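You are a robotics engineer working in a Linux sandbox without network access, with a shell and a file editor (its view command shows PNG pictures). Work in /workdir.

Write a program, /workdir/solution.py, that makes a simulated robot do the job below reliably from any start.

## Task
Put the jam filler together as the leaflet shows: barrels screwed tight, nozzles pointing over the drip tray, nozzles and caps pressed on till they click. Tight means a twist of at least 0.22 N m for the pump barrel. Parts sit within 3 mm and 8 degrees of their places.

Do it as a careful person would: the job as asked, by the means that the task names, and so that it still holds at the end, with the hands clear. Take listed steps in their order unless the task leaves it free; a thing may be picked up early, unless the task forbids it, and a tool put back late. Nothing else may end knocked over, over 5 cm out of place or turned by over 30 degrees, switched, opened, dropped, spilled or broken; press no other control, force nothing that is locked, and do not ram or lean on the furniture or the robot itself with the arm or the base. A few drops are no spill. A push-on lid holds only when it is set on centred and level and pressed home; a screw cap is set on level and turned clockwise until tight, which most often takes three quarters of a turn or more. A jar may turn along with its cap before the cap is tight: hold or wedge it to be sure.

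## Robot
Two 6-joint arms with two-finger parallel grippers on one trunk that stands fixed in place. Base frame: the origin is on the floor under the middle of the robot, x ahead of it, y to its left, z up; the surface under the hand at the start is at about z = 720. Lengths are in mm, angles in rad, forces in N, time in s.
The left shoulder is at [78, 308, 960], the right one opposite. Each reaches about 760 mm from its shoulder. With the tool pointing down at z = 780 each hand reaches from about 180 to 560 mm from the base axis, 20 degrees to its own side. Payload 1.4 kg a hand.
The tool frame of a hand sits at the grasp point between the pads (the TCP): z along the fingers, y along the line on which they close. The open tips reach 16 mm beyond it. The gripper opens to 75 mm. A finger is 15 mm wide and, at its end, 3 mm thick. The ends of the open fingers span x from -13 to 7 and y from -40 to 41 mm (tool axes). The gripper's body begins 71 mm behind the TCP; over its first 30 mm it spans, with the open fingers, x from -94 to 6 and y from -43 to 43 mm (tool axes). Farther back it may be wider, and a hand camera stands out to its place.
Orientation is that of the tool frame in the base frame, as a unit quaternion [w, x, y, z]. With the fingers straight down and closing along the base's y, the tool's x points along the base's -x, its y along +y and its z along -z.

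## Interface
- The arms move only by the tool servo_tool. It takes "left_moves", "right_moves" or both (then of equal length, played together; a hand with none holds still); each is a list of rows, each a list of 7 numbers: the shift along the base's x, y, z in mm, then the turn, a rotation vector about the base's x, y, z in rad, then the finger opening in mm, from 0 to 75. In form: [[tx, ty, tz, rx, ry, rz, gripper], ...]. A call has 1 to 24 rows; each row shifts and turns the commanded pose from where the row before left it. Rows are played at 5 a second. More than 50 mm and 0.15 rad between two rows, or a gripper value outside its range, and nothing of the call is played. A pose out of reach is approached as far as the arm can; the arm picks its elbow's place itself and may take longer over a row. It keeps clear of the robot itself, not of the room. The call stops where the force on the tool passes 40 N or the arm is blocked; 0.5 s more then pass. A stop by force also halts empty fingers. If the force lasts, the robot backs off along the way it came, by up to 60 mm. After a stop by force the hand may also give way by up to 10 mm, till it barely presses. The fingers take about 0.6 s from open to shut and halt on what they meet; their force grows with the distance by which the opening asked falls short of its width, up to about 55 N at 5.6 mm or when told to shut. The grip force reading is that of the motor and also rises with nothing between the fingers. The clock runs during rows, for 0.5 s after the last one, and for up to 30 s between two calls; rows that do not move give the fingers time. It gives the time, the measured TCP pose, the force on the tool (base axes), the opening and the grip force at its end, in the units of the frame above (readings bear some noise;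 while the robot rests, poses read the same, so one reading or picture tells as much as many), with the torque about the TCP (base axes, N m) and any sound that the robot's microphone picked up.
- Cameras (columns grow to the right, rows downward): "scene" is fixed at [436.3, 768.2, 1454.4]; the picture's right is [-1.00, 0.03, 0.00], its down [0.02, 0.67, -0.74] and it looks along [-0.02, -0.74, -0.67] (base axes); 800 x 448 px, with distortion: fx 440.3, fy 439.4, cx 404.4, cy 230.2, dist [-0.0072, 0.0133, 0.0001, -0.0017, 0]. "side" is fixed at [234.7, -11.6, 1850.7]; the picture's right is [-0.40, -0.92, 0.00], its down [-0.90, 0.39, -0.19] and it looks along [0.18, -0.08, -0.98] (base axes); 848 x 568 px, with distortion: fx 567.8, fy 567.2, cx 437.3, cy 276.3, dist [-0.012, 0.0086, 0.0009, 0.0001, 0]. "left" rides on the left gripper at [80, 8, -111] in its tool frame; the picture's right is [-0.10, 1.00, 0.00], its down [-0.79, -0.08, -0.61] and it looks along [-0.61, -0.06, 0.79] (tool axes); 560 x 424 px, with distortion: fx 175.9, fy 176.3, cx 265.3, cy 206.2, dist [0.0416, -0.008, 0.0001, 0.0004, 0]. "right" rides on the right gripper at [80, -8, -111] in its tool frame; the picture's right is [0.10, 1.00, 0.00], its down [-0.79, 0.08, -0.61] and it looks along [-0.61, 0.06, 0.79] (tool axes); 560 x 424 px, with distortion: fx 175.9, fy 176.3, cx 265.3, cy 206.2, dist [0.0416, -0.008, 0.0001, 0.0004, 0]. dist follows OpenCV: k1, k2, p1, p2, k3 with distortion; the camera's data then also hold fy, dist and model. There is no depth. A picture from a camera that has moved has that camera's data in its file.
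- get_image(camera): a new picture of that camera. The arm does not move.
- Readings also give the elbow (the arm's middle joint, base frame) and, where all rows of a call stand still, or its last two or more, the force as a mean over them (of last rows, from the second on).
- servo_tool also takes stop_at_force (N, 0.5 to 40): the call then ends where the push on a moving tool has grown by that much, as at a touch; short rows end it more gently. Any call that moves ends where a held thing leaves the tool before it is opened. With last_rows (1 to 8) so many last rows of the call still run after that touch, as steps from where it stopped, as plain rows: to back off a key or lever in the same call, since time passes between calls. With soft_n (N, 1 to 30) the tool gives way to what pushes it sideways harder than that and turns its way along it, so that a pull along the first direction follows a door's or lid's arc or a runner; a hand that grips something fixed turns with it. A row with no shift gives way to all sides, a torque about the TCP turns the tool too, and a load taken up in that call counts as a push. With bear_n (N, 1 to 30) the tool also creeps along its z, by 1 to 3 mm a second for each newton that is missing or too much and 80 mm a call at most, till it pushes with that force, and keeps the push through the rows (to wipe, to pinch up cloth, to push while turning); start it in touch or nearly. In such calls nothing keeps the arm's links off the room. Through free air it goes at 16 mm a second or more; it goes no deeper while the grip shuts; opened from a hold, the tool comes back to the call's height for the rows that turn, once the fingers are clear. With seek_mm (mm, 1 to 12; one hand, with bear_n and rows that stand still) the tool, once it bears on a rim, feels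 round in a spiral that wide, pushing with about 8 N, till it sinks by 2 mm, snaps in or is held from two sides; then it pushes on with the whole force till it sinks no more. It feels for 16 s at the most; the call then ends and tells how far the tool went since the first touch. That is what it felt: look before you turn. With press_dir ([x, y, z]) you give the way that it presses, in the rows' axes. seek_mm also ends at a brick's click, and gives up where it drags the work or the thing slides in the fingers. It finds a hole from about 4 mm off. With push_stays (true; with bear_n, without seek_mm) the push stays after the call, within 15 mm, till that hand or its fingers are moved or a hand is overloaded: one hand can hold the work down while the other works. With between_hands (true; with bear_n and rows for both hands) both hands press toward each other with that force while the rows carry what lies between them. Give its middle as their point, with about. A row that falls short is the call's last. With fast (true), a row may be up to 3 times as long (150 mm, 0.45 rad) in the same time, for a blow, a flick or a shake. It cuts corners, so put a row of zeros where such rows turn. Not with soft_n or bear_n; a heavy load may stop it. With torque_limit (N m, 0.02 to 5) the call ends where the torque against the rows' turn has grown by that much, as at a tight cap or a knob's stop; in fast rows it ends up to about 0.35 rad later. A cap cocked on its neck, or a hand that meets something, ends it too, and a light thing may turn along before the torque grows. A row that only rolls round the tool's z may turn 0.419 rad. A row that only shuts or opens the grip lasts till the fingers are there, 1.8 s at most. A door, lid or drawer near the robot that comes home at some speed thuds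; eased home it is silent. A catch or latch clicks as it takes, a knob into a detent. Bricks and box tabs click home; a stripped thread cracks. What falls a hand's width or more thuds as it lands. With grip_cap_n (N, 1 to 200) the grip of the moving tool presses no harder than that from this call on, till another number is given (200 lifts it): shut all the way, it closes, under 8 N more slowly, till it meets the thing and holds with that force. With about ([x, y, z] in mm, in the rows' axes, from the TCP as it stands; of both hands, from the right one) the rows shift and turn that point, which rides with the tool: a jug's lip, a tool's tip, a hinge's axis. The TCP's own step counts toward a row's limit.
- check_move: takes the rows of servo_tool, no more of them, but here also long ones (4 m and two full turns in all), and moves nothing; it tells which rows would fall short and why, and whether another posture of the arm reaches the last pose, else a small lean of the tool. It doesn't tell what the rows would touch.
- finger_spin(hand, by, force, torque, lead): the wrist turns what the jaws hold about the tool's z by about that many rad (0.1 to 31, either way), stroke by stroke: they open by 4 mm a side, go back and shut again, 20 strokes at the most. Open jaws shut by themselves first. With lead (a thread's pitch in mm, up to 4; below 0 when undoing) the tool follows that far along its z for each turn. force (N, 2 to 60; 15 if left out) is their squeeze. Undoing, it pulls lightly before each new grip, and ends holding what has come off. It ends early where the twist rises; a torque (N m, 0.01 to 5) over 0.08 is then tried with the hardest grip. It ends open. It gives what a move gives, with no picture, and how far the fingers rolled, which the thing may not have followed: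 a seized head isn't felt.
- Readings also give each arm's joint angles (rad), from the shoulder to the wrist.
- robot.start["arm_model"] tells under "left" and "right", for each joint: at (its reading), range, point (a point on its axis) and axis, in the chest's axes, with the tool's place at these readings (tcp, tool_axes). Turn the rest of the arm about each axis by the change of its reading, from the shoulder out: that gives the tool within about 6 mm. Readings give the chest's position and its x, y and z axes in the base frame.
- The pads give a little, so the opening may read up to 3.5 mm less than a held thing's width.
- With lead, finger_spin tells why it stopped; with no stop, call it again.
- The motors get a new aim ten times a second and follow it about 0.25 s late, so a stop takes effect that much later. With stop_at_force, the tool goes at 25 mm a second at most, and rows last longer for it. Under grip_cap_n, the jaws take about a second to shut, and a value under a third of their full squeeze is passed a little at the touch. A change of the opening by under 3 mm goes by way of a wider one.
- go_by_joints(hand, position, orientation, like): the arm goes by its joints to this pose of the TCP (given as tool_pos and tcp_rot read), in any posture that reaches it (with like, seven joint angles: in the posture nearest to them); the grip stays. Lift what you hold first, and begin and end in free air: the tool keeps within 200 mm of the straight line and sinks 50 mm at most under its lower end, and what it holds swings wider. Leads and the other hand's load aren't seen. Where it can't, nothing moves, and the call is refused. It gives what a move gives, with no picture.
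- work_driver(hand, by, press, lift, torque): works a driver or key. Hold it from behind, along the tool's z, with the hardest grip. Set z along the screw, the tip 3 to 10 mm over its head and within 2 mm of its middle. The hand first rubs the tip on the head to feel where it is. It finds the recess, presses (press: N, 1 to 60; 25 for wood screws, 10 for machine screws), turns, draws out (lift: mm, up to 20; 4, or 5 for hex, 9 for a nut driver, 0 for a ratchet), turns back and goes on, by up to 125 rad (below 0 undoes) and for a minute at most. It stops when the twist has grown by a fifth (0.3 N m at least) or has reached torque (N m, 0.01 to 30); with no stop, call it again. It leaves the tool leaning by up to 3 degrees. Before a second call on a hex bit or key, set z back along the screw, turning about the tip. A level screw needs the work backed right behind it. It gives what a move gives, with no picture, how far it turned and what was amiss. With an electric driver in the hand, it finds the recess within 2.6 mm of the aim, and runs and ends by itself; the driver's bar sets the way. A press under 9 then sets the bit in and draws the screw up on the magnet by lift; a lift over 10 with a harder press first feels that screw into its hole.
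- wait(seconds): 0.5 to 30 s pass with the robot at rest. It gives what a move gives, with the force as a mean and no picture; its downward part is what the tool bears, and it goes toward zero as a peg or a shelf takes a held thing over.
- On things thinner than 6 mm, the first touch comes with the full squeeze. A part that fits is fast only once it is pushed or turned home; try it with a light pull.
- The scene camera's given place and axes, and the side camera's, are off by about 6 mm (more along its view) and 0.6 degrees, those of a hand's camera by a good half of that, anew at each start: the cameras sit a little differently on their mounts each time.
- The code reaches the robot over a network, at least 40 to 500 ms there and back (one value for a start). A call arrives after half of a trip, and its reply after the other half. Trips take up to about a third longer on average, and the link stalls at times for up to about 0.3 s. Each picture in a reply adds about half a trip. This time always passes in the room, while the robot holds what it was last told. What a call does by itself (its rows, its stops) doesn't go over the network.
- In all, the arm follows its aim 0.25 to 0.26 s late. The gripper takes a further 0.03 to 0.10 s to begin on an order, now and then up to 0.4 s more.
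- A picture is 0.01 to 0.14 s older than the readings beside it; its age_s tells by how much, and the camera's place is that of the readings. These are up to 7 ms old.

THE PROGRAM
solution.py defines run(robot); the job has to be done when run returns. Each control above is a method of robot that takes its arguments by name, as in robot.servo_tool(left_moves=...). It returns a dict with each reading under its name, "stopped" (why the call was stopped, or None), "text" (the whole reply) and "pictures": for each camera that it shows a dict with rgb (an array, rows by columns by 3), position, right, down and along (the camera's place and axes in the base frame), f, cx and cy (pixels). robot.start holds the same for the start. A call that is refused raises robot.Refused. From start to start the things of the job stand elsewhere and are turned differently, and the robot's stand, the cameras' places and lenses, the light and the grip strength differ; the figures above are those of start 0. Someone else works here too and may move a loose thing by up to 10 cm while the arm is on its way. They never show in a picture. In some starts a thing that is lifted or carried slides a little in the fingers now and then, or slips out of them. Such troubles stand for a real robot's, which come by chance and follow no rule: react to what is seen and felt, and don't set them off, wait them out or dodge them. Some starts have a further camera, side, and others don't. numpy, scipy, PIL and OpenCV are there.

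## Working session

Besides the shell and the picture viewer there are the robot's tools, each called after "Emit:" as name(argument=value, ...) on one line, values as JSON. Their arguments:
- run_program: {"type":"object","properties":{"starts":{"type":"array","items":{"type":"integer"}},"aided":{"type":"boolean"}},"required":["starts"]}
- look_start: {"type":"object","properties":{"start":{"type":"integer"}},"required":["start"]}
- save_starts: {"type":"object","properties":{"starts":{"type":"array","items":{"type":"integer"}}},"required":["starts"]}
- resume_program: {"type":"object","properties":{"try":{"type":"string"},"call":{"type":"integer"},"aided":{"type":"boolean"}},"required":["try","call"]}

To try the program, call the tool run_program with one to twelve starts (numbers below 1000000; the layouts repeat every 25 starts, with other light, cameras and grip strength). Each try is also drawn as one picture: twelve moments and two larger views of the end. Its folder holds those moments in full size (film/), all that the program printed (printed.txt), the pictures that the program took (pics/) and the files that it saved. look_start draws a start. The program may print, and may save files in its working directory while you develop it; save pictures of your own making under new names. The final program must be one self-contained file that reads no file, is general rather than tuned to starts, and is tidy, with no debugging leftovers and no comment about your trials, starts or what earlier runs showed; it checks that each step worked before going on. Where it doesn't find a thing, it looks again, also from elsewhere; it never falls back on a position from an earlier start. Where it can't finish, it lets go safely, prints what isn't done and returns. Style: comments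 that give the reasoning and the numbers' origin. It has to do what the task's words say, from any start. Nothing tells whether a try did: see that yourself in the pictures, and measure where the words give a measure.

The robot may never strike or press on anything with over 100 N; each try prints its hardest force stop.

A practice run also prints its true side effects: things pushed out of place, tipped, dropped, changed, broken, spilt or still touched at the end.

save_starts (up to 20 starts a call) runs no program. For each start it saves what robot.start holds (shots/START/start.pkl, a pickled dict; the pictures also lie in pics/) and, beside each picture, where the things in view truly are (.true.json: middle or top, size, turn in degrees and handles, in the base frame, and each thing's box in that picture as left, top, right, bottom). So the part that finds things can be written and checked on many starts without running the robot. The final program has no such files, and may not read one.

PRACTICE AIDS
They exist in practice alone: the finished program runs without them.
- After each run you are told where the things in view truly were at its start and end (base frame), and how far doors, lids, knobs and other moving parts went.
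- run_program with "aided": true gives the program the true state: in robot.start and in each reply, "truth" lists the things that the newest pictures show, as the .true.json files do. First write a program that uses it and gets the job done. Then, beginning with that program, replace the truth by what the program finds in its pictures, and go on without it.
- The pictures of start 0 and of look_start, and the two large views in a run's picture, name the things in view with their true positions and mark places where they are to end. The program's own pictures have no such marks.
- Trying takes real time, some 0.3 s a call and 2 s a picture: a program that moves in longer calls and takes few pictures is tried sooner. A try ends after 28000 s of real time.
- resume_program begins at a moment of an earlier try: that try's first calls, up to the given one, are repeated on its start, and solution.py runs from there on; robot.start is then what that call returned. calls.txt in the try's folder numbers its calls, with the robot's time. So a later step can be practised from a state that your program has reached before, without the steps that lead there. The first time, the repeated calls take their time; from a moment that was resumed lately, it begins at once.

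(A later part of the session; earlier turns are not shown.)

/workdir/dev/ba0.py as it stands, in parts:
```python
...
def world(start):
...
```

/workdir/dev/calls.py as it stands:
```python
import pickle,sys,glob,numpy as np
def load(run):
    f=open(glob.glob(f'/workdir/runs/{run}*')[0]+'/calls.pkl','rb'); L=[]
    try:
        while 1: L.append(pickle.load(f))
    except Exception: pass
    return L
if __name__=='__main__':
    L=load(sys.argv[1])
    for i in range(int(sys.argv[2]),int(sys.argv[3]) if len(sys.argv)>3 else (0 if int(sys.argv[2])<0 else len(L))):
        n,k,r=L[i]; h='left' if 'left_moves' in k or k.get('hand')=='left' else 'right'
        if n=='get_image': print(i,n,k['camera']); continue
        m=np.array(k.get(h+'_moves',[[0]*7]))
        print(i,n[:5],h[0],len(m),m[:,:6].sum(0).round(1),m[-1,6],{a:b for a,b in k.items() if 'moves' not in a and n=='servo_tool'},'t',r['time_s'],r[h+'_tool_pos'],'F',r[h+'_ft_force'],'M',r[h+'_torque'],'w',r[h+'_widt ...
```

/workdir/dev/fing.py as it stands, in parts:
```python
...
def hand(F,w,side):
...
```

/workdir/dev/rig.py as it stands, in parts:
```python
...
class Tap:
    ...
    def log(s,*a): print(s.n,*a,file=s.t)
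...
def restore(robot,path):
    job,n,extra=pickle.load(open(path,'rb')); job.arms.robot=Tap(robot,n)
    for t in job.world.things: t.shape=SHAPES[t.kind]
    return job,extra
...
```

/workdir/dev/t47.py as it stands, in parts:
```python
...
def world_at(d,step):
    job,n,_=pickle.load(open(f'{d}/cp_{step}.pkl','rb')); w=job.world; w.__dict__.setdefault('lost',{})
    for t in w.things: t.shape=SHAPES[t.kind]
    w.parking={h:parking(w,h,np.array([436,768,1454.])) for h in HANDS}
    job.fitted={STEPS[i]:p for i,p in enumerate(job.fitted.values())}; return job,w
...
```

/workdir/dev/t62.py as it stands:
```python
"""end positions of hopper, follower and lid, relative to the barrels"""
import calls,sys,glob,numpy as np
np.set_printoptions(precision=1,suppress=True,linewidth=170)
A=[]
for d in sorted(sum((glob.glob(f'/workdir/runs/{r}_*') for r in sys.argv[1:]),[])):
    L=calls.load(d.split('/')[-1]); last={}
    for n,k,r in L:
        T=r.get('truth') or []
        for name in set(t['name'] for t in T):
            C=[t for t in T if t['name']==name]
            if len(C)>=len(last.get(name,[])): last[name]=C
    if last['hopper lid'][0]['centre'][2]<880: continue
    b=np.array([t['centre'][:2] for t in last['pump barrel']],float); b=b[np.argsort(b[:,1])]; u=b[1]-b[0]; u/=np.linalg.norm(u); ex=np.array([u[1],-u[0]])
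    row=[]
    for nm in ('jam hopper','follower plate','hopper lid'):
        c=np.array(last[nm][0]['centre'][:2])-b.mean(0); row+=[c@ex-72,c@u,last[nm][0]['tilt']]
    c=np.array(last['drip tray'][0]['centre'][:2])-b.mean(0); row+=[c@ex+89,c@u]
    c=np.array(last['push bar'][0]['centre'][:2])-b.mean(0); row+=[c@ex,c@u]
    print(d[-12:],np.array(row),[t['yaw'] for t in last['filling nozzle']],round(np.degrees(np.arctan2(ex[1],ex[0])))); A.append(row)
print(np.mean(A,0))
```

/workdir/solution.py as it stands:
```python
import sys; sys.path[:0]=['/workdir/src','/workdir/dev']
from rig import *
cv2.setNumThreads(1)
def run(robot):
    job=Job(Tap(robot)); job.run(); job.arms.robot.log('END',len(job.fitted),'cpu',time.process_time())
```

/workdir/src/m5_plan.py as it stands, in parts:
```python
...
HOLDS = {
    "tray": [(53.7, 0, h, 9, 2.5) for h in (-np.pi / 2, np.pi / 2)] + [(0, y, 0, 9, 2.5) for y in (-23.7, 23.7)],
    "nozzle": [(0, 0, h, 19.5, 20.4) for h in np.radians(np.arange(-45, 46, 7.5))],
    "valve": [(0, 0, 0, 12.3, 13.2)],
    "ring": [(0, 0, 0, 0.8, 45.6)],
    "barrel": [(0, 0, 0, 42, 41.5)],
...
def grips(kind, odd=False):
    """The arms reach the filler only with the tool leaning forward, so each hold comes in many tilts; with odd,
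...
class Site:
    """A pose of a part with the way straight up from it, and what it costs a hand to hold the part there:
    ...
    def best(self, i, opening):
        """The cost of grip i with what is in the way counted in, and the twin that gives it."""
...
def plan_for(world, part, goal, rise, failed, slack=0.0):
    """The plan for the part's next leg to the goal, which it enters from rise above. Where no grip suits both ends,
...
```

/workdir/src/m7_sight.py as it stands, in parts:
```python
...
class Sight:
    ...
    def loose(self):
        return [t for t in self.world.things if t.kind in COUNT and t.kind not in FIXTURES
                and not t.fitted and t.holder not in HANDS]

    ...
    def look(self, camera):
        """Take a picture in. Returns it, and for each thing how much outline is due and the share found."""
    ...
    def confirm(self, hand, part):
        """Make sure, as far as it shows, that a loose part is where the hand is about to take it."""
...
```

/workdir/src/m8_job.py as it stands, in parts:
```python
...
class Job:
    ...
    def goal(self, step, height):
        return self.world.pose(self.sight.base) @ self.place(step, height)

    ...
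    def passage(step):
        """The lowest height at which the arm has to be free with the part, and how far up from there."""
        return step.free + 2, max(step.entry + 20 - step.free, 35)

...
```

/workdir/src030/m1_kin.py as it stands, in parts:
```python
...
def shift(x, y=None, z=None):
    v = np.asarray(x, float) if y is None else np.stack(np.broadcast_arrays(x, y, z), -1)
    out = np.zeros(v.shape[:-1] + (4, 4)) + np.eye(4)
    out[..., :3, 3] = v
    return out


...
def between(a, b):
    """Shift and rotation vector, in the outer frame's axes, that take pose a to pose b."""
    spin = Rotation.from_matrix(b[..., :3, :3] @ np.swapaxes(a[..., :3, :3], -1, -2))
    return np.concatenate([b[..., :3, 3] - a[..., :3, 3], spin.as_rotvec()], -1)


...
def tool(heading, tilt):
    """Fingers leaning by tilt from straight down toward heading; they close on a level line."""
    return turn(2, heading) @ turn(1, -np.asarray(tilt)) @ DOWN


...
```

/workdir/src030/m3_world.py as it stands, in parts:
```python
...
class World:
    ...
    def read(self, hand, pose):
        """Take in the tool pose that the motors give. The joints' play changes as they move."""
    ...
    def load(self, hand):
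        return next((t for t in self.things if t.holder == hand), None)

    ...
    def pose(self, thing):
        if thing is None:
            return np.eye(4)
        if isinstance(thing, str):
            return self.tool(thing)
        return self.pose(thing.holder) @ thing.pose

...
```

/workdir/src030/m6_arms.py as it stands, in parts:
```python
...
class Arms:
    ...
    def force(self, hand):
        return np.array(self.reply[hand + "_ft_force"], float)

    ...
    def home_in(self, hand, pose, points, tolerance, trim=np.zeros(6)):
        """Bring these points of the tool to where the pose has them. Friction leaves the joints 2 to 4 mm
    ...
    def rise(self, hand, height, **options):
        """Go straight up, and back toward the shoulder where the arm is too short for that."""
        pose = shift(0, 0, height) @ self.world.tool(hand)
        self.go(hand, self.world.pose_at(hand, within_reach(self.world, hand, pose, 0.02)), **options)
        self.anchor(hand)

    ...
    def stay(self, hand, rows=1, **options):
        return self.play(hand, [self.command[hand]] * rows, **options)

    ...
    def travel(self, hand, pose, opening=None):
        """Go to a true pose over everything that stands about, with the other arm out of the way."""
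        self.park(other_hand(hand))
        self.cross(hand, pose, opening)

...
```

View /workdir/runs/031_start238/film.png

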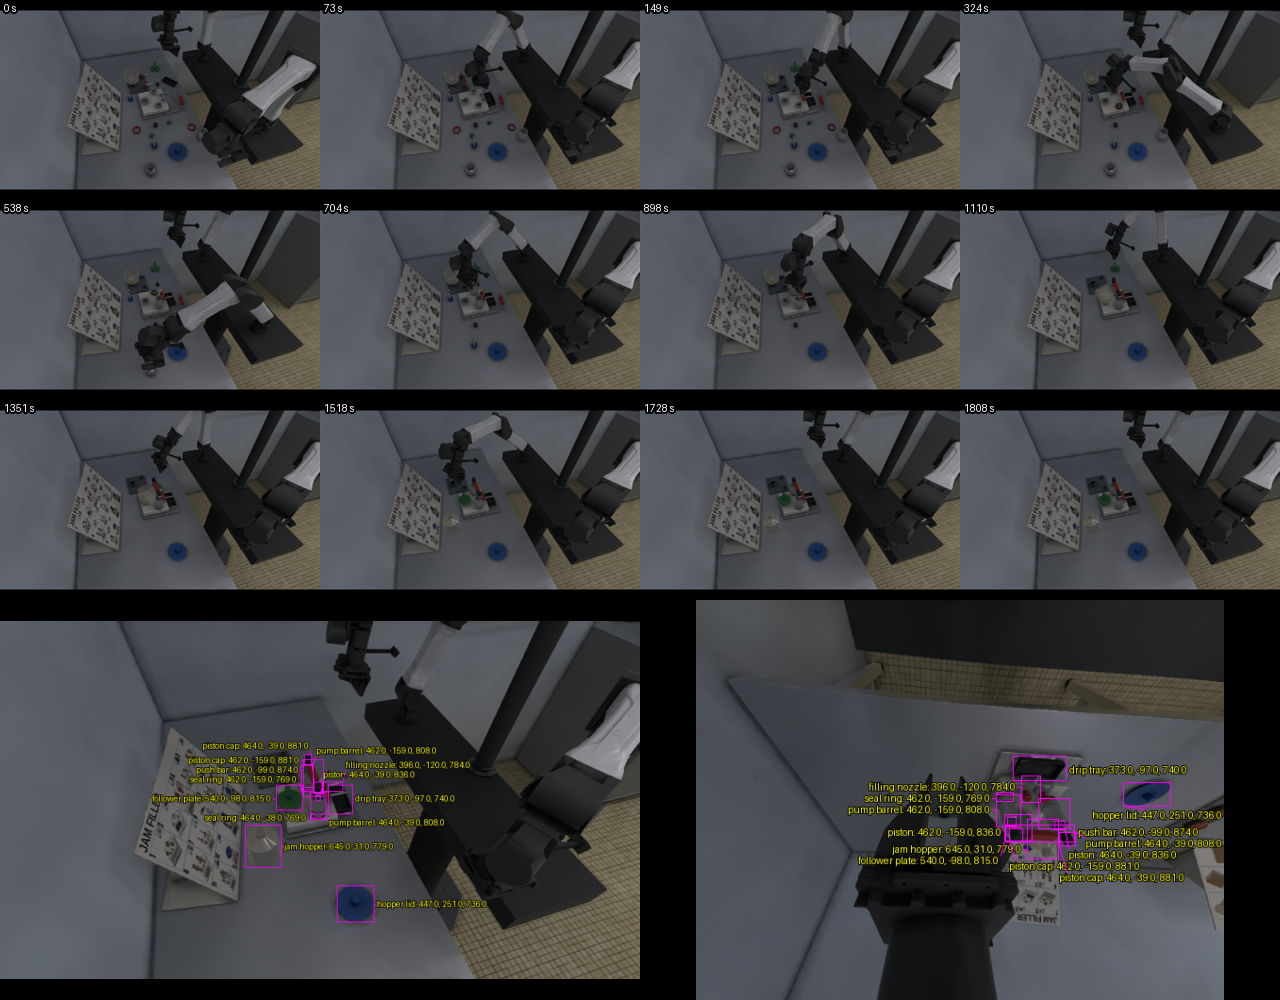

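```bash
cd /workdir; cat dev/t34.py | head -20; ls runs | sed 's/_.*//' | uniq -c | tr '\n' ' '; echo; for r in runs/0{18,19,20,21,22,23,24,25,26,30,31}_*; do [ -f $r/log.txt ] && grep -h "TROUBLE.*slipped" $r/log.txt | awk '{print $4}'; done | sort | uniq -c; for r in runs/0{23,24,25,26,27,30,31}_*; do [ -f $r/log.txt ] && grep -h "SLID" $r/log.txt | awk -v r=${r:5} '{print r, $0}' | cut -c1-150; done | awk '{k=$4; c[k]++} END{for(k in c) print "slid",k,c[k]}'; grep -h "SLID" runs/03[01]_*/log.txt | cut -c1-130
```

```text
from rig import *
import glob,re,calls
for f in sorted(glob.glob('/workdir/runs/0[12]*/log.txt')):
    for l in open(f):
        m=re.match(r'(\d+) TROUBLE the (\w+) slipped',l)
        if not m: continue
        run=f.split('/')[-2]; L=calls.load(run); n=int(m.group(1))
        g=max(i for i in range(n) if L[i][1].get('grip_cap_n')==200); h='left' if 'left_moves' in L[g][1] else 'right'
        r=L[n][2]; p=np.array(r[h+'_tool_pos'])
        print(run,m.group(2),'calls',n-g,'t %.1f'%(r['time_s']-L[g][2]['time_s']),'from',np.round(L[g][2][h+'_tool_pos']),'at',p.round(),(r['stopped'] or '')[:22],len(L[n][1].get(h+'_moves',[])),'w',L[g][2][h+'_width'],L[n-1][2].get(h+'_width'),'F',L[g][2][h+'_grasp_force'])
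      1 003       1 004       1 005       3 006       2 007       8 008       1 009       1 010       1 011       1 012       1 013       2 014       1 015       1 016       1 017      12 018      12 020       1 021       4 022      12 023      12 024       2 025       3 026       8 027       2 028       2 029      12 030      12 031 
      3 bar
      5 barrel
      2 cap
      1 follower
      4 hopper
      1 lid
      4 piston
      4 ring
      3 tray
      4 valve
slid barrel 2
slid cap 4
slid hopper 12
slid lid 3
slid piston 24
slid follower 2
slid valve 4
slid nozzle 5
slid bar 1
slid tray 16
40    SLID tray 27/0.44>28/0.79 [ 2.5  0.   0.3 -0.3  1.5 -0.2] d[ 1.6 -3.1] z27 tilt0
637    SLID hopper 74/0.41>76/0.60 [-2.5 -0.   3.2  0.  -0.7 -0.1] d[-4.2 -4.2] z74 tilt0
43    SLID tray 26/0.54>27/0.89 [ 2.7  0.1  0.  -0.2  0.8 -0.1] d[2.  0.9] z24 tilt1
493    SLID piston 58/0.23>51/0.92 [-21.8   1.6  11.6  -1.5 -18.7  -0. ] d[-1.5  1.8] z141 tilt19
520    SLID piston 58/0.53>58/0.95 [-4.9  0.5  4.  -0.4 -5.2  0.2] d[0.9 0.8] z140 tilt5
604    SLID bar 80/0.42>76/0.66 [ 0.3 -0.   0.2 -0.   3.2 -0.1] d[1.3 4.4] z159 tilt4
677    SLID hopper 89/0.50>88/0.65 [-0.8  0.2  1.9 -0.2 -0.5 -0. ] d[-0.8 -4.4] z79 tilt0
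870    SLID hopper 62/0.29>61/0.58 [-1.   4.   3.1 -1.1  1.7  1.4] d[5.6 6.1] z64 tilt9
631    SLID hopper 85/0.30>87/0.52 [-0.3 -0.1  2.2  0.1  0.5 -0.1] d[-2.9 -1.9] z80 tilt1
686    SLID follower 68/0.13>72/0.74 [ 4.   0.5 10.3 -0.2 -0.7  0.1] d[-6.3  0.1] z30 tilt1
43    SLID tray 27/0.56>29/0.76 [ 2.5  0.2  0.5 -0.4  0.8 -0. ] d[-2.3  5.5] z21 tilt1
513    SLID piston 45/0.39>56/0.93 [ 9.4  0.  18.7  0.1 -1.6  0. ] d[-4.4  3.4] z18 tilt3
39    SLID tray 31/0.48>49/0.76 [ 0.3 -0.4 -0.6  0.4  0.5 -0.3] d[ 1.4 -0.2] z26 tilt1
685    SLID hopper 72/0.25>75/0.58 [-1.4 -0.3  3.1  0.2 -0.1 -0.1] d[-1.8 -0.7] z79 tilt1
695    SLID follower 21/0.68>21/0.96 [ 1.7  0.1 -2.4 -0.1 -0.8  0. ] d[ 6.7 -1.4] z98 tilt1
723    SLID lid 47/0.65>48/0.92 [-1.1 -0.1  0.5 -0.   1.6  0. ] d[3.7 1.6] z155 tilt0
511    SLID piston 58/0.36>60/0.76 [ 2.8 -0.1  9.6 -0.1 -0.6 -0. ] d[-3.9 -3.8] z30 tilt0
720    SLID hopper 48/0.48>52/0.75 [ 6.8 -1.5  5.6  0.6  6.1  0.3] d[-9.4 -3. ] z74 tilt7
759    SLID hopper 48/0.37>47/0.62 [-33.7  -0.2 -27.4   0.1 -22.1  -0.2] d[-14.5  15.4] z54 tilt14
50    SLID tray 27/0.63>27/0.85 [ 2.7  0.1  0.2 -0.3  1.1 -0.2] d[ 9.4 -0.2] z27 tilt0
91    SLID nozzle 32/0.31>38/0.53 [ 1.2  0.2  8.4 -0.2 -6.  -0. ] d[-1.4  4.8] z58 tilt18
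811    SLID hopper 85/0.39>93/0.72 [ 6.2  1.5  7.  -0.5 -5.9  0.8] d[-6.4  1.8] z25 tilt76
```

```bash
cd /workdir/dev; cat > t63.py <<'E'
"""hopper plans by depth of the pinch"""
from t47 import *
import m5_plan
for f in sorted(glob.glob('/workdir/runs/03[01]*/cp_14.pkl')):
    d=os.path.dirname(f); job,w=world_at(d,14); st=STEPS[14]; lo,rise=job.passage(st); G=job.goal(st,lo)
    part=[t for t in job.sight.loose() if t.kind=='hopper'][0]; out=[]
    for h in (101,95,89,83):
        HOLDS['hopper']=[(0,y,0,h,4) for y in(-43,43)]; grips.cache_clear()
        pl=plan_for(w,part,G,rise,[])
        out.append('NONE' if not pl.hand else f"{pl.hand[0]} t{np.degrees(pl.grip.tilt):.0f} y{pl.grip.pose[1,3]:.0f} c{pl.cost:4.1f}"+('' if pl.stop is None else '>'))
    L=calls.load(d.split('/')[-1]); g=[i for i,l in enumerate(L) if l[1].get('grip_cap_n')==200]
    n=pickle.load(open(f,'rb'))[1]; i=[i for i in g if i>n][0]; h='left' if 'left_moves' in L[i][1] else 'right'
    print(d[-3:],G[:2,3].round(),w.pose(part)[:2,3].round(),' | '.join(out),'  w',L[i][2][h+'_width'],L[i+1][2][h+'_width'],flush=True)
E
export OMP_NUM_THREADS=1 OPENBLAS_NUM_THREADS=1; python t63.py; cat sol_slips.py
```

```text
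202 [588.   4.] [ 646. -246.] r t35 y-43 c 1.2 | r t35 y-43 c 1.0 | r t35 y-43 c 0.9 | r t35 y-43 c 0.9   w 3.2 3.2
205 [530. -54.] [ 572. -275.] r t20 y43 c 0.3 | r t20 y-43 c 0.3 | r t15 y-43 c 0.3 | r t15 y-43 c 0.2   w 3.3 3.3
208 [582.  46.] [ 625. -174.] r t45 y-43 c 1.5 | r t45 y-43 c 1.5 | r t45 y-43 c 1.5 | r t45 y-43 c 1.5   w 3.7 3.7
209 [539.  48.] [ 605. -180.] r t35 y-43 c 0.9 | r t35 y-43 c 0.9 | r t30 y-43 c 0.8 | r t30 y-43 c 0.7   w 3.2 3.2
211 [538.   4.] [ 598. -244.] r t25 y-43 c 0.5 | r t25 y-43 c 0.5 | r t25 y-43 c 0.5 | r t25 y-43 c 0.5   w 2.5 2.5
214 [537. 148.] [600. -82.] r t45 y-43 c 1.8 | r t45 y-43 c 1.6 | r t45 y-43 c 1.6 | r t45 y-43 c 1.6   w 3.2 3.2
216 [536.  52.] [ 599. -163.] r t35 y-43 c 0.9 | r t35 y-43 c 0.9 | r t35 y-43 c 0.9 | r t35 y-43 c 0.9   w 3.6 3.6
218 [535.  -4.] [ 588. -261.] r t30 y43 c 0.7 | r t30 y-43 c 0.7 | r t30 y-43 c 0.7 | r t30 y-43 c 0.7   w 2.6 2.5
219 [537.   4.] [ 593. -204.] r t30 y-43 c 0.7 | r t25 y-43 c 0.6 | r t25 y-43 c 0.5 | r t25 y-43 c 0.5   w 3.5 3.5
222 [634.  49.] [ 676. -163.] r t55 y-43 c 2.3 | r t50 y-43 c 2.2 | r t50 y-43 c 2.0 | r t50 y-43 c 2.1   w 4.4 4.4
224 [537.   1.] [ 602. -244.] r t30 y-43 c 0.7 | r t30 y-43 c 0.7 | r t25 y-43 c 0.6 | r t25 y-43 c 0.5   w 3.3 3.2
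225 [581. -48.] [ 636. -281.] r t35 y43 c 0.9 | r t35 y-43 c 0.9 | r t35 y-43 c 0.9 | r t30 y-43 c 0.8   w 3.4 3.4
226 [590. -50.] [ 653. -264.] r t35 y-43 c 1.0 | r t35 y-43 c 0.9 | r t35 y-43 c 0.9 | r t35 y-43 c 0.9   w 3.4 3.3
228 [592.  -6.] [ 620. -252.] r t35 y-43 c 1.0 | r t35 y-43 c 0.9 | r t35 y-43 c 0.9 | r t35 y-43 c 0.9   w 3.5 3.5
229 [586. -50.] [ 647. -279.] r t35 y-43 c 0.9 | r t35 y-43 c 0.9 | r t30 y-43 c 0.8 | r t30 y-43 c 0.7   w 3.1 3.1
231 [531. 152.] [575. -68.] l t45 y43 c 1.5 | l t45 y43 c 1.5 | l t45 y43 c 1.5 | l t45 y43 c 1.5   w 4.1 4.1
232 [531. -51.] [ 591. -258.] r t20 y43 c 0.3 | r t20 y43 c 0.3 | r t20 y43 c 0.3 | r t20 y-43 c 0.3   w 3.1 3.1
235 [582.  -4.] [ 645. -229.] r t35 y-43 c 0.9 | r t35 y-43 c 0.9 | r t35 y-43 c 0.9 | r t35 y-43 c 0.9   w 3.4 3.4
237 [591. 101.] [ 657. -132.] r t50 y-43 c 1.9 | r t50 y-43 c 1.9 | r t50 y-43 c 1.9 | r t50 y-43 c 1.9   w 3.8 3.8
238 [539. -96.] [ 584. -316.] r t20 y43 c 0.3 | r t20 y43 c 0.3 | r t15 y-43 c 0.2 | r t15 y-43 c 0.2   w 3.6 3.6
240 [530. 101.] [ 573. -119.] r t40 y-43 c 1.2 | r t40 y-43 c 1.2 | r t40 y-43 c 1.2 | r t40 y-43 c 1.2   w 3.5 3.5
242 [589.  99.] [ 639. -118.] r t50 y-43 c 2.0 | r t50 y-43 c 1.9 | r t50 y-43 c 1.9 | r t50 y-43 c 1.9   w 4.0 4.0
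246 [591.  48.] [ 637. -183.] r t45 y-43 c 1.5 | r t40 y-43 c 1.4 | r t40 y-43 c 1.3 | r t40 y-43 c 1.2   w 3.8 3.8
import sys; sys.path[:0]=['/workdir/src','/workdir/dev']
from droptest import *
def run(robot):
    seed=int(abs(robot.start['pictures']['scene']['position'][0])*1000); rng=np.random.default_rng(seed)
    job=Slips(Tap(robot)); job.rng=rng
    groups=[[(1,2),(9,10),(12,13)],[(3,4),(7,8),(1,2)],[(9,10),(12,13),(11,15,16)],[(3,4),(5,6),(7,8),(12,13)]][rng.integers(4)]
    job.drops=[STEPS[rng.choice(g)] for g in groups]; job.arms.robot.log('DROPS',[STEPS.index(d) for d in job.drops])
    job.run(); job.arms.robot.log('END',len(job.fitted),'cpu',time.process_time())
```

```bash
cd /workdir/dev; cat droptest.py; grep "== cp" ../runs/031_start2{42,46,38}/log.txt | grep " cp \(1\|14\|15\)$"; cat > sol_h1.py <<'E'
import sys; sys.path[:0]=['/workdir/src','/workdir/dev']
from rig import *
cv2.setNumThreads(1)
def run(robot):
    job,_=restore(robot,'/workdir/runs/031_start242/cp_1.pkl'); arms,world,R=job.arms,job.world,job.arms.robot
    part=[t for t in job.sight.loose() if t.kind=='hopper'][0]; hand='right'
    def tr():
        job.sight.look(hand); t=[t for t in R.truth if t['name']=='jam hopper'][0]; return np.array(t['centre']),t['yaw'],t['tilt']
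    for height in (101,92,84):
        HOLDS['hopper']=[(0,-43,0,height,4)]; grips.cache_clear(); ways=grips('hopper')
        for tilt in (25,50):
            i=[round(np.degrees(g.tilt)) for g in ways].index(tilt); grip=ways[i]
            cost,twin=Site(world,hand,part,world.pose(part),50,ways).best(i,grip.opening)
            if twin is None: R.log('none',height,tilt); continue
            above=lambda h: shift(0,0,h)@world.pose(part)@twin@grip.pose
            arms.travel(hand,above(50),grip.opening); job.sight.confirm(hand,part); arms.go(hand,above(40))
            trim=arms.home_in(hand,above(30),[FINGERTIPS],3); job.sight.confirm(hand,part)
            arms.home_in(hand,above(0),[FINGERTIPS],1.6,trim); a=tr(); p0=arms.reading[hand]
            arms.stay(hand,opening=0,grip_cap_n=200); w=world.width[hand]; b=tr()
            R.log('RES',height,tilt,'w',w,'moved',b[0]-a[0],'yaw',b[1]-a[1],'tilt',b[2],'tool',between(p0,arms.reading[hand])*(1,1,1,57,57,57),'F',arms.force(hand),'heading %.0f'%np.degrees(np.arctan2(world.tool(hand)[1,2],world.tool(hand)[0,2])))
            arms.stay(hand,opening=grip.opening); arms.rise(hand,55)
    os.system('grep "RES\|none" log.txt')
    print(''.join(l for l in open('log.txt') if 'RES' in l or 'none' in l))
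E
cp sol_h1.py ../solution.py
```

```text
from rig import *
cv2.setNumThreads(1)
ORDER=['nozzle','piston','cap','barrel','valve','hopper','ring','bar','lid','follower','tray']
class Drop(Job):
    def place(s,step,height):
        return shift(*step.at,height)@turn(2,np.pi/2 if step.kind in('tray','bar') else 0)
    def drop(s,step,rng):
        A,w=s.arms,s.world; part=s.fetch(step); h=s.hand
        lo,rise=s.passage(step); tw=s.way_to_hold(part,s.goal(step,lo),rise)
        C=route(w,h,s.goal(step,step.entry+22)@tw@inv(part.pose),w.width[h],part)
        f=rng.uniform(0,.75); q=C[1]+f*(C[2]-C[1]); A.follow(h,[C[1],q])
        d=(forward(h,C[2])-forward(h,C[1]))[:3,3]; d*=min(30/norm(d),.12); spin=rng.normal(size=3)*(.05,.05,0)
        rows=[[*d,*spin,0 if i<2 else 75] for i in range(4)]
        A.note(A.robot.servo_tool(**{h+'_moves':np.round(rows,4).tolist()})); A.command[h]=A.reading[h]; A.drift[h]+=5; A.opening[h]=75.
        w.forget(part); A.robot.log('DROPPED',step.kind,w.tool(h)[:3,3])
    def test(s,step,rng):
        A=s.arms; R=A.robot
        try: s.drop(step,rng); trouble=Trouble('dropped')
        except Trouble as e: R.trouble(e,step.kind); trouble=e
        n=len(s.sight.known(step.kind)); before=list(s.sight.known(step.kind))
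        for i in range(3):
            try:
                s.recover(step,trouble); R.trouble('after survey %d'%i,step.kind)
                if step.kind in s.sight.missing(): raise Trouble('missing')
                others=[t for t in before if t in s.world.things and not t.fitted]
                for t in others: t.fitted=True
                try:
                    if step.kind=='nozzle': s.fit_part(step); R.trouble('RESULT fitted',step.kind); return
                    part=s.held() or s.fetch(step)
                finally:
                    for t in others: t.fitted=False
                s.bring(step,part); s.put_down(part); R.trouble('RESULT stood',step.kind); return
            except Trouble as e:
                R.trouble(e,step.kind); trouble=e
                if str(e)=='missing' or 'no way' in str(e): break
        R.trouble('RESULT failed',step.kind)
        with suppress(Trouble):
            s.get_clear()
            if s.held(): s.arms.stay(s.hand,opening=75); s.world.forget(s.held())
        if step.kind in s.sight.missing(): COUNT[step.kind]-=1
    def elbow(s):
        A,w=s.arms,s.world; h='right'; q=np.array([0.2,1.0,.5,1.28,1.52,0]); A.park('left')
        A.follow(h,[q+(0,-.45,.6,-.15,0,0),q])
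        for i in range(4):
            A.picture(h); A.robot.log('ELBOW',i,A.reply[h+'_joint angles'],A.reply[h+'_tool_pos'])
            if i==0: A.note(A.robot.wait(seconds=1))
            if i==1: A.stay(h,5)
            if i==2: A.drift[h]=9; A.anchor(h)
class Slips(Job):
    """the whole job, with some parts let go on the way"""
    def bring(s,step,part):
        if step not in s.drops: return Job.bring(s,step,part)
        s.drops.remove(step); A,w,h,rng=s.arms,s.world,s.hand,s.rng
        lo,rise=s.passage(step); tw=s.way_to_hold(part,s.goal(step,lo),rise)
        if tw is None: return Job.bring(s,step,part)
        C=route(w,h,s.goal(step,step.entry+22)@tw@inv(part.pose),w.width[h],part)
        f=rng.uniform(0,.55); q=C[1]+f*(C[2]-C[1]); A.follow(h,[C[1],q])
        d=(forward(h,C[2])-forward(h,C[1]))[:3,3]; d*=min(25/norm(d),.1); spin=np.clip(rng.normal(size=3)*(.06,.06,0),-.1,.1)
        rows=[[*d,*spin,0 if i<2 else 75] for i in range(4)]
        A.note(A.robot.servo_tool(**{h+'_moves':np.round(rows,4).tolist()})); A.command[h]=A.reading[h]; A.drift[h]+=5; A.opening[h]=75.
        w.forget(part); A.robot.log('DROPPED',step.kind,w.tool(h)[:3,3]); raise Trouble('dropped')
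    def recover(s,step,trouble):
        Job.recover(s,step,trouble)
        if trouble: s.arms.robot.trouble('(surveyed)',step.kind)
../runs/031_start242/log.txt:54 == cp 1
../runs/031_start242/log.txt:685 == cp 14
../runs/031_start242/log.txt:722 == cp 15
../runs/031_start246/log.txt:50 == cp 1
../runs/031_start246/log.txt:666 == cp 14
../runs/031_start246/log.txt:836 == cp 15
../runs/031_start238/log.txt:57 == cp 1
../runs/031_start238/log.txt:675 == cp 14
../runs/031_start238/log.txt:779 == cp 15
```

Emit:
resume_program(try="031_start242", call=54, aided=true)

```text
start 242: the program ran to its end; ended at 123 s after 38 calls; force stops 0; side effects: none; picture: runs/032_start242/film.png
truly, at the start (base frame, mm): drip tray middle [380.0, -115.0, 729.0], turned -80.0 degrees; pump valve middle [361.0, -15.0, 730.0], turned 171.0 degrees; seal ring middle [677.0, 449.0, 724.0], turned 133.0 degrees; piston middle [665.0, 219.0, 769.0], turned 103.0 degrees; pump valve middle [661.0, 281.0, 730.0], turned -27.0 degrees; seal ring middle [388.0, 361.0, 724.0], turned -58.0 degrees; piston middle [399.0, 253.0, 769.0], turned -45.0 degrees; push bar middle [362.0, 107.0, 732.0], turned 89.0 degrees; jam hopper middle [636.0, -118.0, 787.0], turned -85.0 degrees; follower plate middle [417.0, -276.0, 750.0], turned -155.0 degrees; hopper lid middle [457.0, 464.0, 736.0], turned -83.0 degrees; pump barrel middle [545.0, 336.0, 755.0], turned -166.0 degrees; piston cap middle [313.0, 150.0, 731.0], turned -164.0 degrees; filling nozzle middle [530.0, -72.0, 747.0], turned -85.0 degrees; pump barrel middle [362.0, 500.0, 755.0], turned 86.0 degrees; piston cap middle [453.0, -94.0, 731.0], turned 58.0 degrees
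truly, at the end (base frame, mm): drip tray middle [425.0, 101.0, 740.0], turned -90.0 degrees; pump valve middle [361.0, -15.0, 730.0], turned 171.0 degrees; seal ring middle [677.0, 449.0, 724.0], turned 133.0 degrees; piston middle [665.0, 219.0, 769.0], turned 103.0 degrees; pump valve middle [661.0, 281.0, 730.0], turned -27.0 degrees; seal ring middle [388.0, 361.0, 724.0], turned -58.0 degrees; piston middle [399.0, 253.0, 769.0], turned -45.0 degrees; push bar middle [362.0, 107.0, 732.0], turned 89.0 degrees; jam hopper middle [637.0, -117.0, 787.0], turned -64.0 degrees; follower plate middle [417.0, -276.0, 750.0], turned -155.0 degrees; hopper lid middle [457.0, 464.0, 736.0], turned -83.0 degrees; pump barrel middle [545.0, 336.0, 755.0], turned -166.0 degrees; piston cap middle [313.0, 150.0, 731.0], turned -164.0 degrees; filling nozzle middle [530.0, -72.0, 747.0], turned -85.0 degrees; pump barrel middle [362.0, 500.0, 755.0], turned 86.0 degrees; piston cap middle [453.0, -94.0, 731.0], turned 58.0 degrees
solution.py:22: SyntaxWarning: invalid escape sequence '\|'
  os.system('grep "RES\|none" log.txt')
54 none 101 25
65 RES 101 50 w 4.0 moved [-1. -1.  0.] yaw 3.0 tilt 2 tool [ 1.  -0.6  0.  -0.  -0.4 -0.2] F [-3.  -1.4  0.9] heading 13
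67 none 92 25
76 RES 92 50 w 5.8 moved [-3. -1.  1.] yaw 8.0 tilt 4 tool [ 1.5 -0.8  0.1  0.  -0.4 -0.3] F [0.3 0.  2.1] heading 13
78 none 84 25
89 RES 84 50 w 6.4 moved [-4.  0.  0.] yaw 10.0 tilt 5 tool [ 0.7 -0.1  0.2  0.1 -0.2  0. ] F [-0.3  0.   5.5] heading 13
54 none 101 25
65 RES 101 50 w 4.0 moved [-1. -1.  0.] yaw 3.0 tilt 2 tool [ 1.  -0.6  0.  -0.  -0.4 -0.2] F [-3.  -1.4  0.9] heading 13
67 none 92 25
76 RES 92 50 w 5.8 moved [-3. -1.  1.] yaw 8.0 tilt 4 tool [ 1.5 -0.8  0.1  0.  -0.4 -0.3] F [0.3 0.  2.1] heading 13
78 none 84 25
89 RES 84 50 w 6.4 moved [-4.  0.  0.] yaw 10.0 tilt 5 tool [ 0.7 -0.1  0.2  0.1 -0.2  0. ] F [-0.3  0.   5.5] heading 13
```

```bash
cd /workdir; python dev/t62.py 031; for r in runs/031_*; do echo $r $(grep "### 1[456]" $r/log.txt | awk '{print $4,$5,$7}' | tail -3); awk '/### 15/{f=1} /cp 16/{f=0} f' $r/log.txt | grep "  rested\|centred\|  left" | cut -c1-160; done
```

```text
031_start225 [ 0.  0.  0. -1. -1.  0.  0. -1.  0.  0. -1.  1.  0.] [-90.0] 0
031_start226 [ 1.  0.  0. -1. -3.  0.  2. -1.  0.  1.  1.  0.  0.] [-89.0] 0
031_start228 [2. 0. 0. 0. 0. 0. 3. 1. 0. 1. 0. 1. 0.] [-90.0] 0
031_start229 [ 1.  0.  0. -1. -1.  0.  2. -1.  0.  1.  1.  1.  0.] [-89.0] 0
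031_start231 [ 2.  0.  0.  2.  0.  0.  2. -1.  0. -1.  0.  0.  0.] [-90.0] 0
031_start232 [ 1.  1.  0. -1.  0.  0.  1.  0.  0.  0.  1. -1.  0.] [-90.0] 0
031_start235 [ 0.  0.  0.  0. -2.  0.  0.  1.  0. -1.  1.  1.  2.] [-90.0, -89.0] 0
031_start237 [ 2.  0.  0.  2.  3.  0.  2. -1.  0. -1.  0.  1.  1.] [-89.0] 0
031_start240 [ 1.  0.  0. -1. -2.  0.  0.  0.  0.  1.  0.  0.  0.] [-91.0] 0
031_start242 [ 1.  0.  0.  0.  2.  0.  0. -1.  0.  0.  1.  1. -1.] [-91.0] 0
031_start246 [ 1.  0.  0. -1.  0.  0.  1.  2.  0. -1. -1. -1.  0.] [-94.0, -90.0] 0
[ 1.1  0.1  0.  -0.2 -0.4  0.   1.2 -0.2  0.   0.   0.3  0.4  0.2]
runs/031_start225 hopper right 35 follower right 40 lid left 45
750   rested t1060 off[0.8 0.3] z99.8 lean[-0.5 -0.4] part 6/0.84 filler 0.71/281 L0 F[0.0, -0.6, 0.3] w16.4  | d[ 4.3 -3.7] z100 tilt0
756   centred t1069 off[-0.5 -0.5] z96.9 lean[ 0.3 -0.1] part 6/0.84 filler 0.71/281 L0 F[2.2, 0.7, 1.1] w16.4  | d[ 5.2 -4. ] z97 tilt0
760   left 19/0.73 t1072 off[-0.2 -0.4] z90.3 lean[-0.3 -0.4] part 19/0.60 filler 0.70/235 L0   | d[ 5.4 -3.8] z91 tilt0
runs/031_start226 hopper right 35 follower right 40 lid left 50
706   rested t1203 off[ 3.2 -0.6] z97.9 lean[-0.7 -0.3] part 12/0.91 filler 0.72/221 L0 F[0.3, 0.6, 0.7] w16.6  | d[-5.1 -0.8] z98 tilt1
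709   centred t1209 off[-1.5 -0.9] z97.0 lean[0.1 0.1] part 12/0.91 filler 0.72/221 L0 F[-0.2, 0.7, 0.4] w16.6  | d[-4.8 -2.7] z98 tilt0
713   left 27/0.60 t1213 off[-0.4 -1.1] z89.2 lean[ 0.2 -0.8] part 26/0.67 filler 0.67/217 L0   | d[-4.8 -1.9] z91 tilt0
runs/031_start228 hopper right 35 follower right 40 lid left 45
781   rested t1084 off[0.7 0.6] z97.9 lean[-0.5 -0.3] part 8/0.83 filler 0.71/266 L0 F[-3.4, -2.0, -1.2] w16.9  | d[-6.6  6.8] z98 tilt0
784   centred t1088 off[-0.5  0.3] z98.3 lean[0.2 0.1] part 8/0.83 filler 0.71/266 L0 F[0.5, 0.3, 1.6] w16.9  | d[-6.8  5.9] z99 tilt0
788   left 16/0.61 t1091 off[ 0.1 -0.5] z91.1 lean[ 0.  -0.5] part 17/0.66 filler 0.66/225 L0   | d[-5.7  7.8] z91 tilt0
runs/031_start229 hopper right 35 follower right 40 lid left 50
731   rested t1038 off[3.5 1.4] z99.8 lean[-1.1 -0.5] part 9/0.68 filler 0.66/273 L0 F[-2.4, -1.3, -0.7] w16.3  | d[-1.5 -0.1] z100 tilt1
733   centred t1041 off[-1.2 -0.2] z98.4 lean[0.2 0. ] part 9/0.68 filler 0.66/273 L0 F[-0.4, 0.0, 0.8] w16.3  | d[-0.6 -0.8] z99 tilt1
737   left 16/0.68 t1044 off[-0.1 -0.4] z90.3 lean[-0.1 -0.5] part 16/0.65 filler 0.68/242 L0   | d[-0.9  0.1] z91 tilt0
runs/031_start231 hopper left 45 follower left 25 lid left 20
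695   rested t947 off[-0.5 -0.4] z99.6 lean[-1.9  0.6] part 21/0.96 filler 0.71/310 L0 F[0.5, 0.0, -1.3] w16.3  | d[ 6.7 -1.4] z98 tilt1
700   centred t955 off[-1.2  0.6] z97.4 lean[0.1 0. ] part 21/0.96 filler 0.71/310 L0 F[0.4, 0.0, 0.3] w16.6  | d[ 6.4 -2.1] z96 tilt1
704   left 37/0.59 t958 off[-0.3 -0.2] z91.2 lean[ 0.5 -0.1] part 37/0.77 filler 0.72/289 L0   | d[ 6.  -2.4] z91 tilt0
runs/031_start232 hopper right 20 follower right 30 lid left 40
685   rested t905 off[ 1.7 -0.2] z98.9 lean[-0.7 -0.3] part 17/0.64 filler 0.70/277 L0 F[-2.9, -1.4, -1.7] w16.7  | d[5.  0.6] z99 tilt1
689   centred t911 off[-0.4 -0.9] z98.7 lean[-0. -0.] part 17/0.64 filler 0.70/277 L0 F[1.1, 0.8, 0.8] w16.7  | d[3.7 1.1] z100 tilt1
693   left 29/0.54 t914 off[-0.2 -0.7] z89.5 lean[ 0.6 -0.4] part 29/0.55 filler 0.73/288 L0   | d[5.1 1. ] z91 tilt0
runs/031_start235 hopper right 35 follower right 40 lid left 40
715   rested t1124 off[1.4 1.8] z99.0 lean[-1.  -0.4] part 9/0.73 filler 0.70/289 L0 F[-2.4, -1.4, -0.9] w16.7  | d[3.7 4.8] z99 tilt1
721   centred t1134 off[-0.   0.4] z98.8 lean[-0.1  0.1] part 9/0.73 filler 0.70/289 L0 F[0.3, 0.4, 0.6] w16.7  | d[3.6 4. ] z100 tilt1
725   left 19/0.57 t1137 off[ 0.1 -0.7] z90.5 lean[ 0.2 -0.9] part 18/0.58 filler 0.77/237 L0   | d[4.8 3.5] z91 tilt0
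runs/031_start237 hopper right 50 follower left 35 lid left 35
744   rested t1074 off[ 0.8 -0.4] z94.6 lean[-0.9  0.3] part 5/1.00 filler 0.66/290 L0 F[-1.1, 0.7, -0.9] w16.6  | d[-7.1 -0.8] z95 tilt1
747   centred t1078 off[-0.6 -0.2] z99.5 lean[-0. -0.] part 5/1.00 filler 0.66/290 L0 F[0.2, 0.1, 1.0] w16.6  | d[-6.2 -0.9] z101 tilt1
751   left 29/0.64 t1081 off[0.1 1.6] z90.0 lean[1.4 0.7] part 29/0.76 filler 0.68/250 L0   | d[-4.4 -0.8] z91 tilt0
runs/031_start238 follower right 25 follower right 30 follower right 35
818   rested t1159 off[2.5 4.2] z177.6 lean[ 1.6 -0.6] part 68/0.83 filler 0.63/229 L0 F[-5.2, -1.9, 0.8] w16.6  | d[-4.8 -2.6] z178 tilt1
844   rested t1206 off[-5.1  5.5] z177.1 lean[ 1.3 -0.1] part 68/0.84 filler 0.48/246 L0 F[-3.6, -2.5, 1.1] w16.6  | d[-5.3 -3.6] z178 tilt1
870   rested t1253 off[-4.7  9.1] z176.7 lean[ 0.4 -0.5] part 68/0.83 filler 0.48/238 L0 F[1.9, 1.8, 5.8] w16.6  | d[-4.7 -3.6] z178 tilt1
899   rested t1303 off[ 1.2 21.5] z176.6 lean[-1.  -3.8] part 68/0.84 filler 0.57/198 L0 F[-2.1, -0.4, 3.9] w16.6  | d[-6.  -2.6] z174 tilt4
977   rested t1422 off[-6.  -1.1] z95.4 lean[0.8 0.6] part 16/0.63 filler 0.60/338 L0 F[4.1, 0.7, 0.1] w16.7  | d[-4.9 -3.6] z96 tilt0
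980   centred t1427 off[ 2.5 -1.4] z97.9 lean[-0.  -0.1] part 16/0.63 filler 0.60/338 L0 F[0.1, 0.4, 0.9] w16.7  | d[-4.9 -1.8] z99 tilt1
984   left 29/0.03 t1430 off[-0.9  1. ] z89.8 lean[-1.1  1.4] part 31/0.15 filler 0.46/262 L0   | d[ 3.7 -3.8] z65 tilt0
986   left 40/0.04 t1432 off[-1.   0.9] z89.6 lean[-0.7  1.4] part 40/0.06 filler 0.42/217 L9   | d[ 4.5 -2.6] z65 tilt0
runs/031_start240 hopper right 40 follower right 45 lid left 20
687   rested t1190 off[2.3 1.9] z99.0 lean[-1.  -0.8] part 3/0.00 filler 0.74/348 L0 F[1.0, 0.8, -0.4] w16.6  | d[ 5.8 -1.9] z99 tilt1
689   centred t1194 off[-0.6 -0. ] z98.0 lean[0.3 0.3] part 3/0.00 filler 0.74/348 L0 F[0.7, -0.4, 0.8] w16.6  | d[ 6.  -2.5] z99 tilt1
693   left 11/0.58 t1198 off[ 0.2 -0.4] z90.6 lean[ 0.2 -0.6] part 12/0.83 filler 0.70/271 L0   | d[ 5.7 -2.1] z91 tilt0
runs/031_start242 hopper right 50 follower left 50 lid left 35
755   rested t1005 off[1.2 1.6] z96.5 lean[ 0.2 -0.1] part 0/0.00 filler 0.68/312 L0 F[3.0, -0.7, -0.9] w16.4  | d[-4.3  1. ] z97 tilt1
758   centred t1009 off[-1.5 -0. ] z97.1 lean[-0. -0.] part 0/0.00 filler 0.68/312 L0 F[-0.1, -0.1, 0.4] w16.4  | d[-3.5  3.6] z98 tilt1
762   left 8/0.61 t1012 off[0.3 0.4] z89.9 lean[0.2 0.5] part 8/1.00 filler 0.71/226 L0   | d[-3.6  1.3] z91 tilt0
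764   left 19/0.74 t1013 off[-0.4  1. ] z90.3 lean[-0.6  1.2] part 19/0.97 filler 0.73/175 L0   | d[-3.   0.7] z91 tilt0
runs/031_start246 follower right 45 lid left 40 lid left 45
865   rested t1284 off[2.6 3.2] z100.4 lean[-1.2 -1.1] part 5/0.93 filler 0.68/269 L0 F[1.5, 0.0, 0.1] w16.1  | d[-6.8  0.9] z100 tilt1
867   centred t1287 off[-1.1 -0.8] z99.2 lean[0.3 0. ] part 5/0.93 filler 0.68/269 L0 F[0.0, -0.1, 1.5] w16.1  | d[-7.8  1.4] z100 tilt1
871   left 12/0.55 t1290 off[-0.2  0.1] z89.8 lean[-0.3 -0.1] part 12/1.00 filler 0.76/228 L0   | d[-6.3  3. ] z91 tilt0
```

```bash
cd /workdir; python - <<'E'
import glob,re,collections,numpy as np
D=collections.defaultdict(list)
for f in sorted(glob.glob('runs/0[23]*/log.txt')):
    if f[5:8]<'023': continue
    kind=None; L=open(f).read().split('\n')
    for i,l in enumerate(L):
        m=re.match(r'\d+ ### \d+ (\w+)',l)
        if m: kind=m.group(1)
        m=re.match(r'\d+   left (\d+)/(-?[\d.]+) .* part (\d+)/([\d.]+)',l)
        if m and ('== cp' in L[i+1] or 'screw' in L[i+1] or 'END' in L[i+1] or kind=='lid'): D[kind].append((float(m.group(2)),float(m.group(4)),f[5:-8]))
for k,v in D.items():
    a=np.array([x[:2] for x in v]); print(k,len(v),'evid',np.sort(a[:,0])[:7],np.median(a[:,0]),'agree',np.sort(a[:,1])[:7],np.median(a[:,1]))
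print(sorted(D['hopper'])[:6])
E
```

```text
tray 56 evid [0.58 0.59 0.6  0.6  0.6  0.61 0.61] 0.69 agree [0.62 0.64 0.65 0.65 0.67 0.7  0.73] 0.84
nozzle 111 evid [0.62 0.63 0.63 0.64 0.64 0.64 0.64] 0.78 agree [0.53 0.57 0.66 0.72 0.72 0.79 0.8 ] 0.88
valve 100 evid [0.86 0.87 0.87 0.88 0.88 0.88 0.88] 0.91 agree [0.08 0.09 0.16 0.18 0.19 0.21 0.22] 0.46
ring 103 evid [0.6  0.62 0.62 0.63 0.63 0.63 0.64] 0.73 agree [0.68 0.71 0.72 0.75 0.75 0.75 0.76] 0.86
barrel 99 evid [0.49 0.5  0.51 0.52 0.54 0.54 0.56] 0.71 agree [0.57 0.6  0.61 0.61 0.61 0.62 0.63] 0.76
piston 79 evid [0.24 0.33 0.36 0.37 0.37 0.38 0.38] 0.57 agree [0.64 0.68 0.68 0.68 0.7  0.7  0.71] 0.81
bar 37 evid [0.6  0.61 0.61 0.62 0.62 0.63 0.63] 0.75 agree [0.61 0.66 0.67 0.68 0.68 0.68 0.69] 0.74
cap 73 evid [0.4  0.4  0.52 0.58 0.6  0.6  0.61] 0.72 agree [0.4  0.59 0.64 0.65 0.66 0.68 0.68] 0.86
hopper 34 evid [0.35 0.4  0.4  0.41 0.42 0.46 0.48] 0.58 agree [0.24 0.47 0.48 0.49 0.51 0.52 0.53] 0.615
follower 34 evid [0.49 0.5  0.51 0.53 0.53 0.54 0.54] 0.6 agree [0.55 0.58 0.6  0.63 0.65 0.66 0.66] 0.795
lid 32 evid [0.77 0.77 0.77 0.78 0.78 0.78 0.78] 0.79 agree [0.77 0.78 0.8  0.83 0.84 0.84 0.85] 0.9
[(0.35, 0.51, '023_start128'), (0.4, 0.61, '023_start133'), (0.4, 0.72, '023_start126'), (0.41, 0.24, '031_start238'), (0.42, 0.58, '023_start131'), (0.46, 0.47, '031_start229')]
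```

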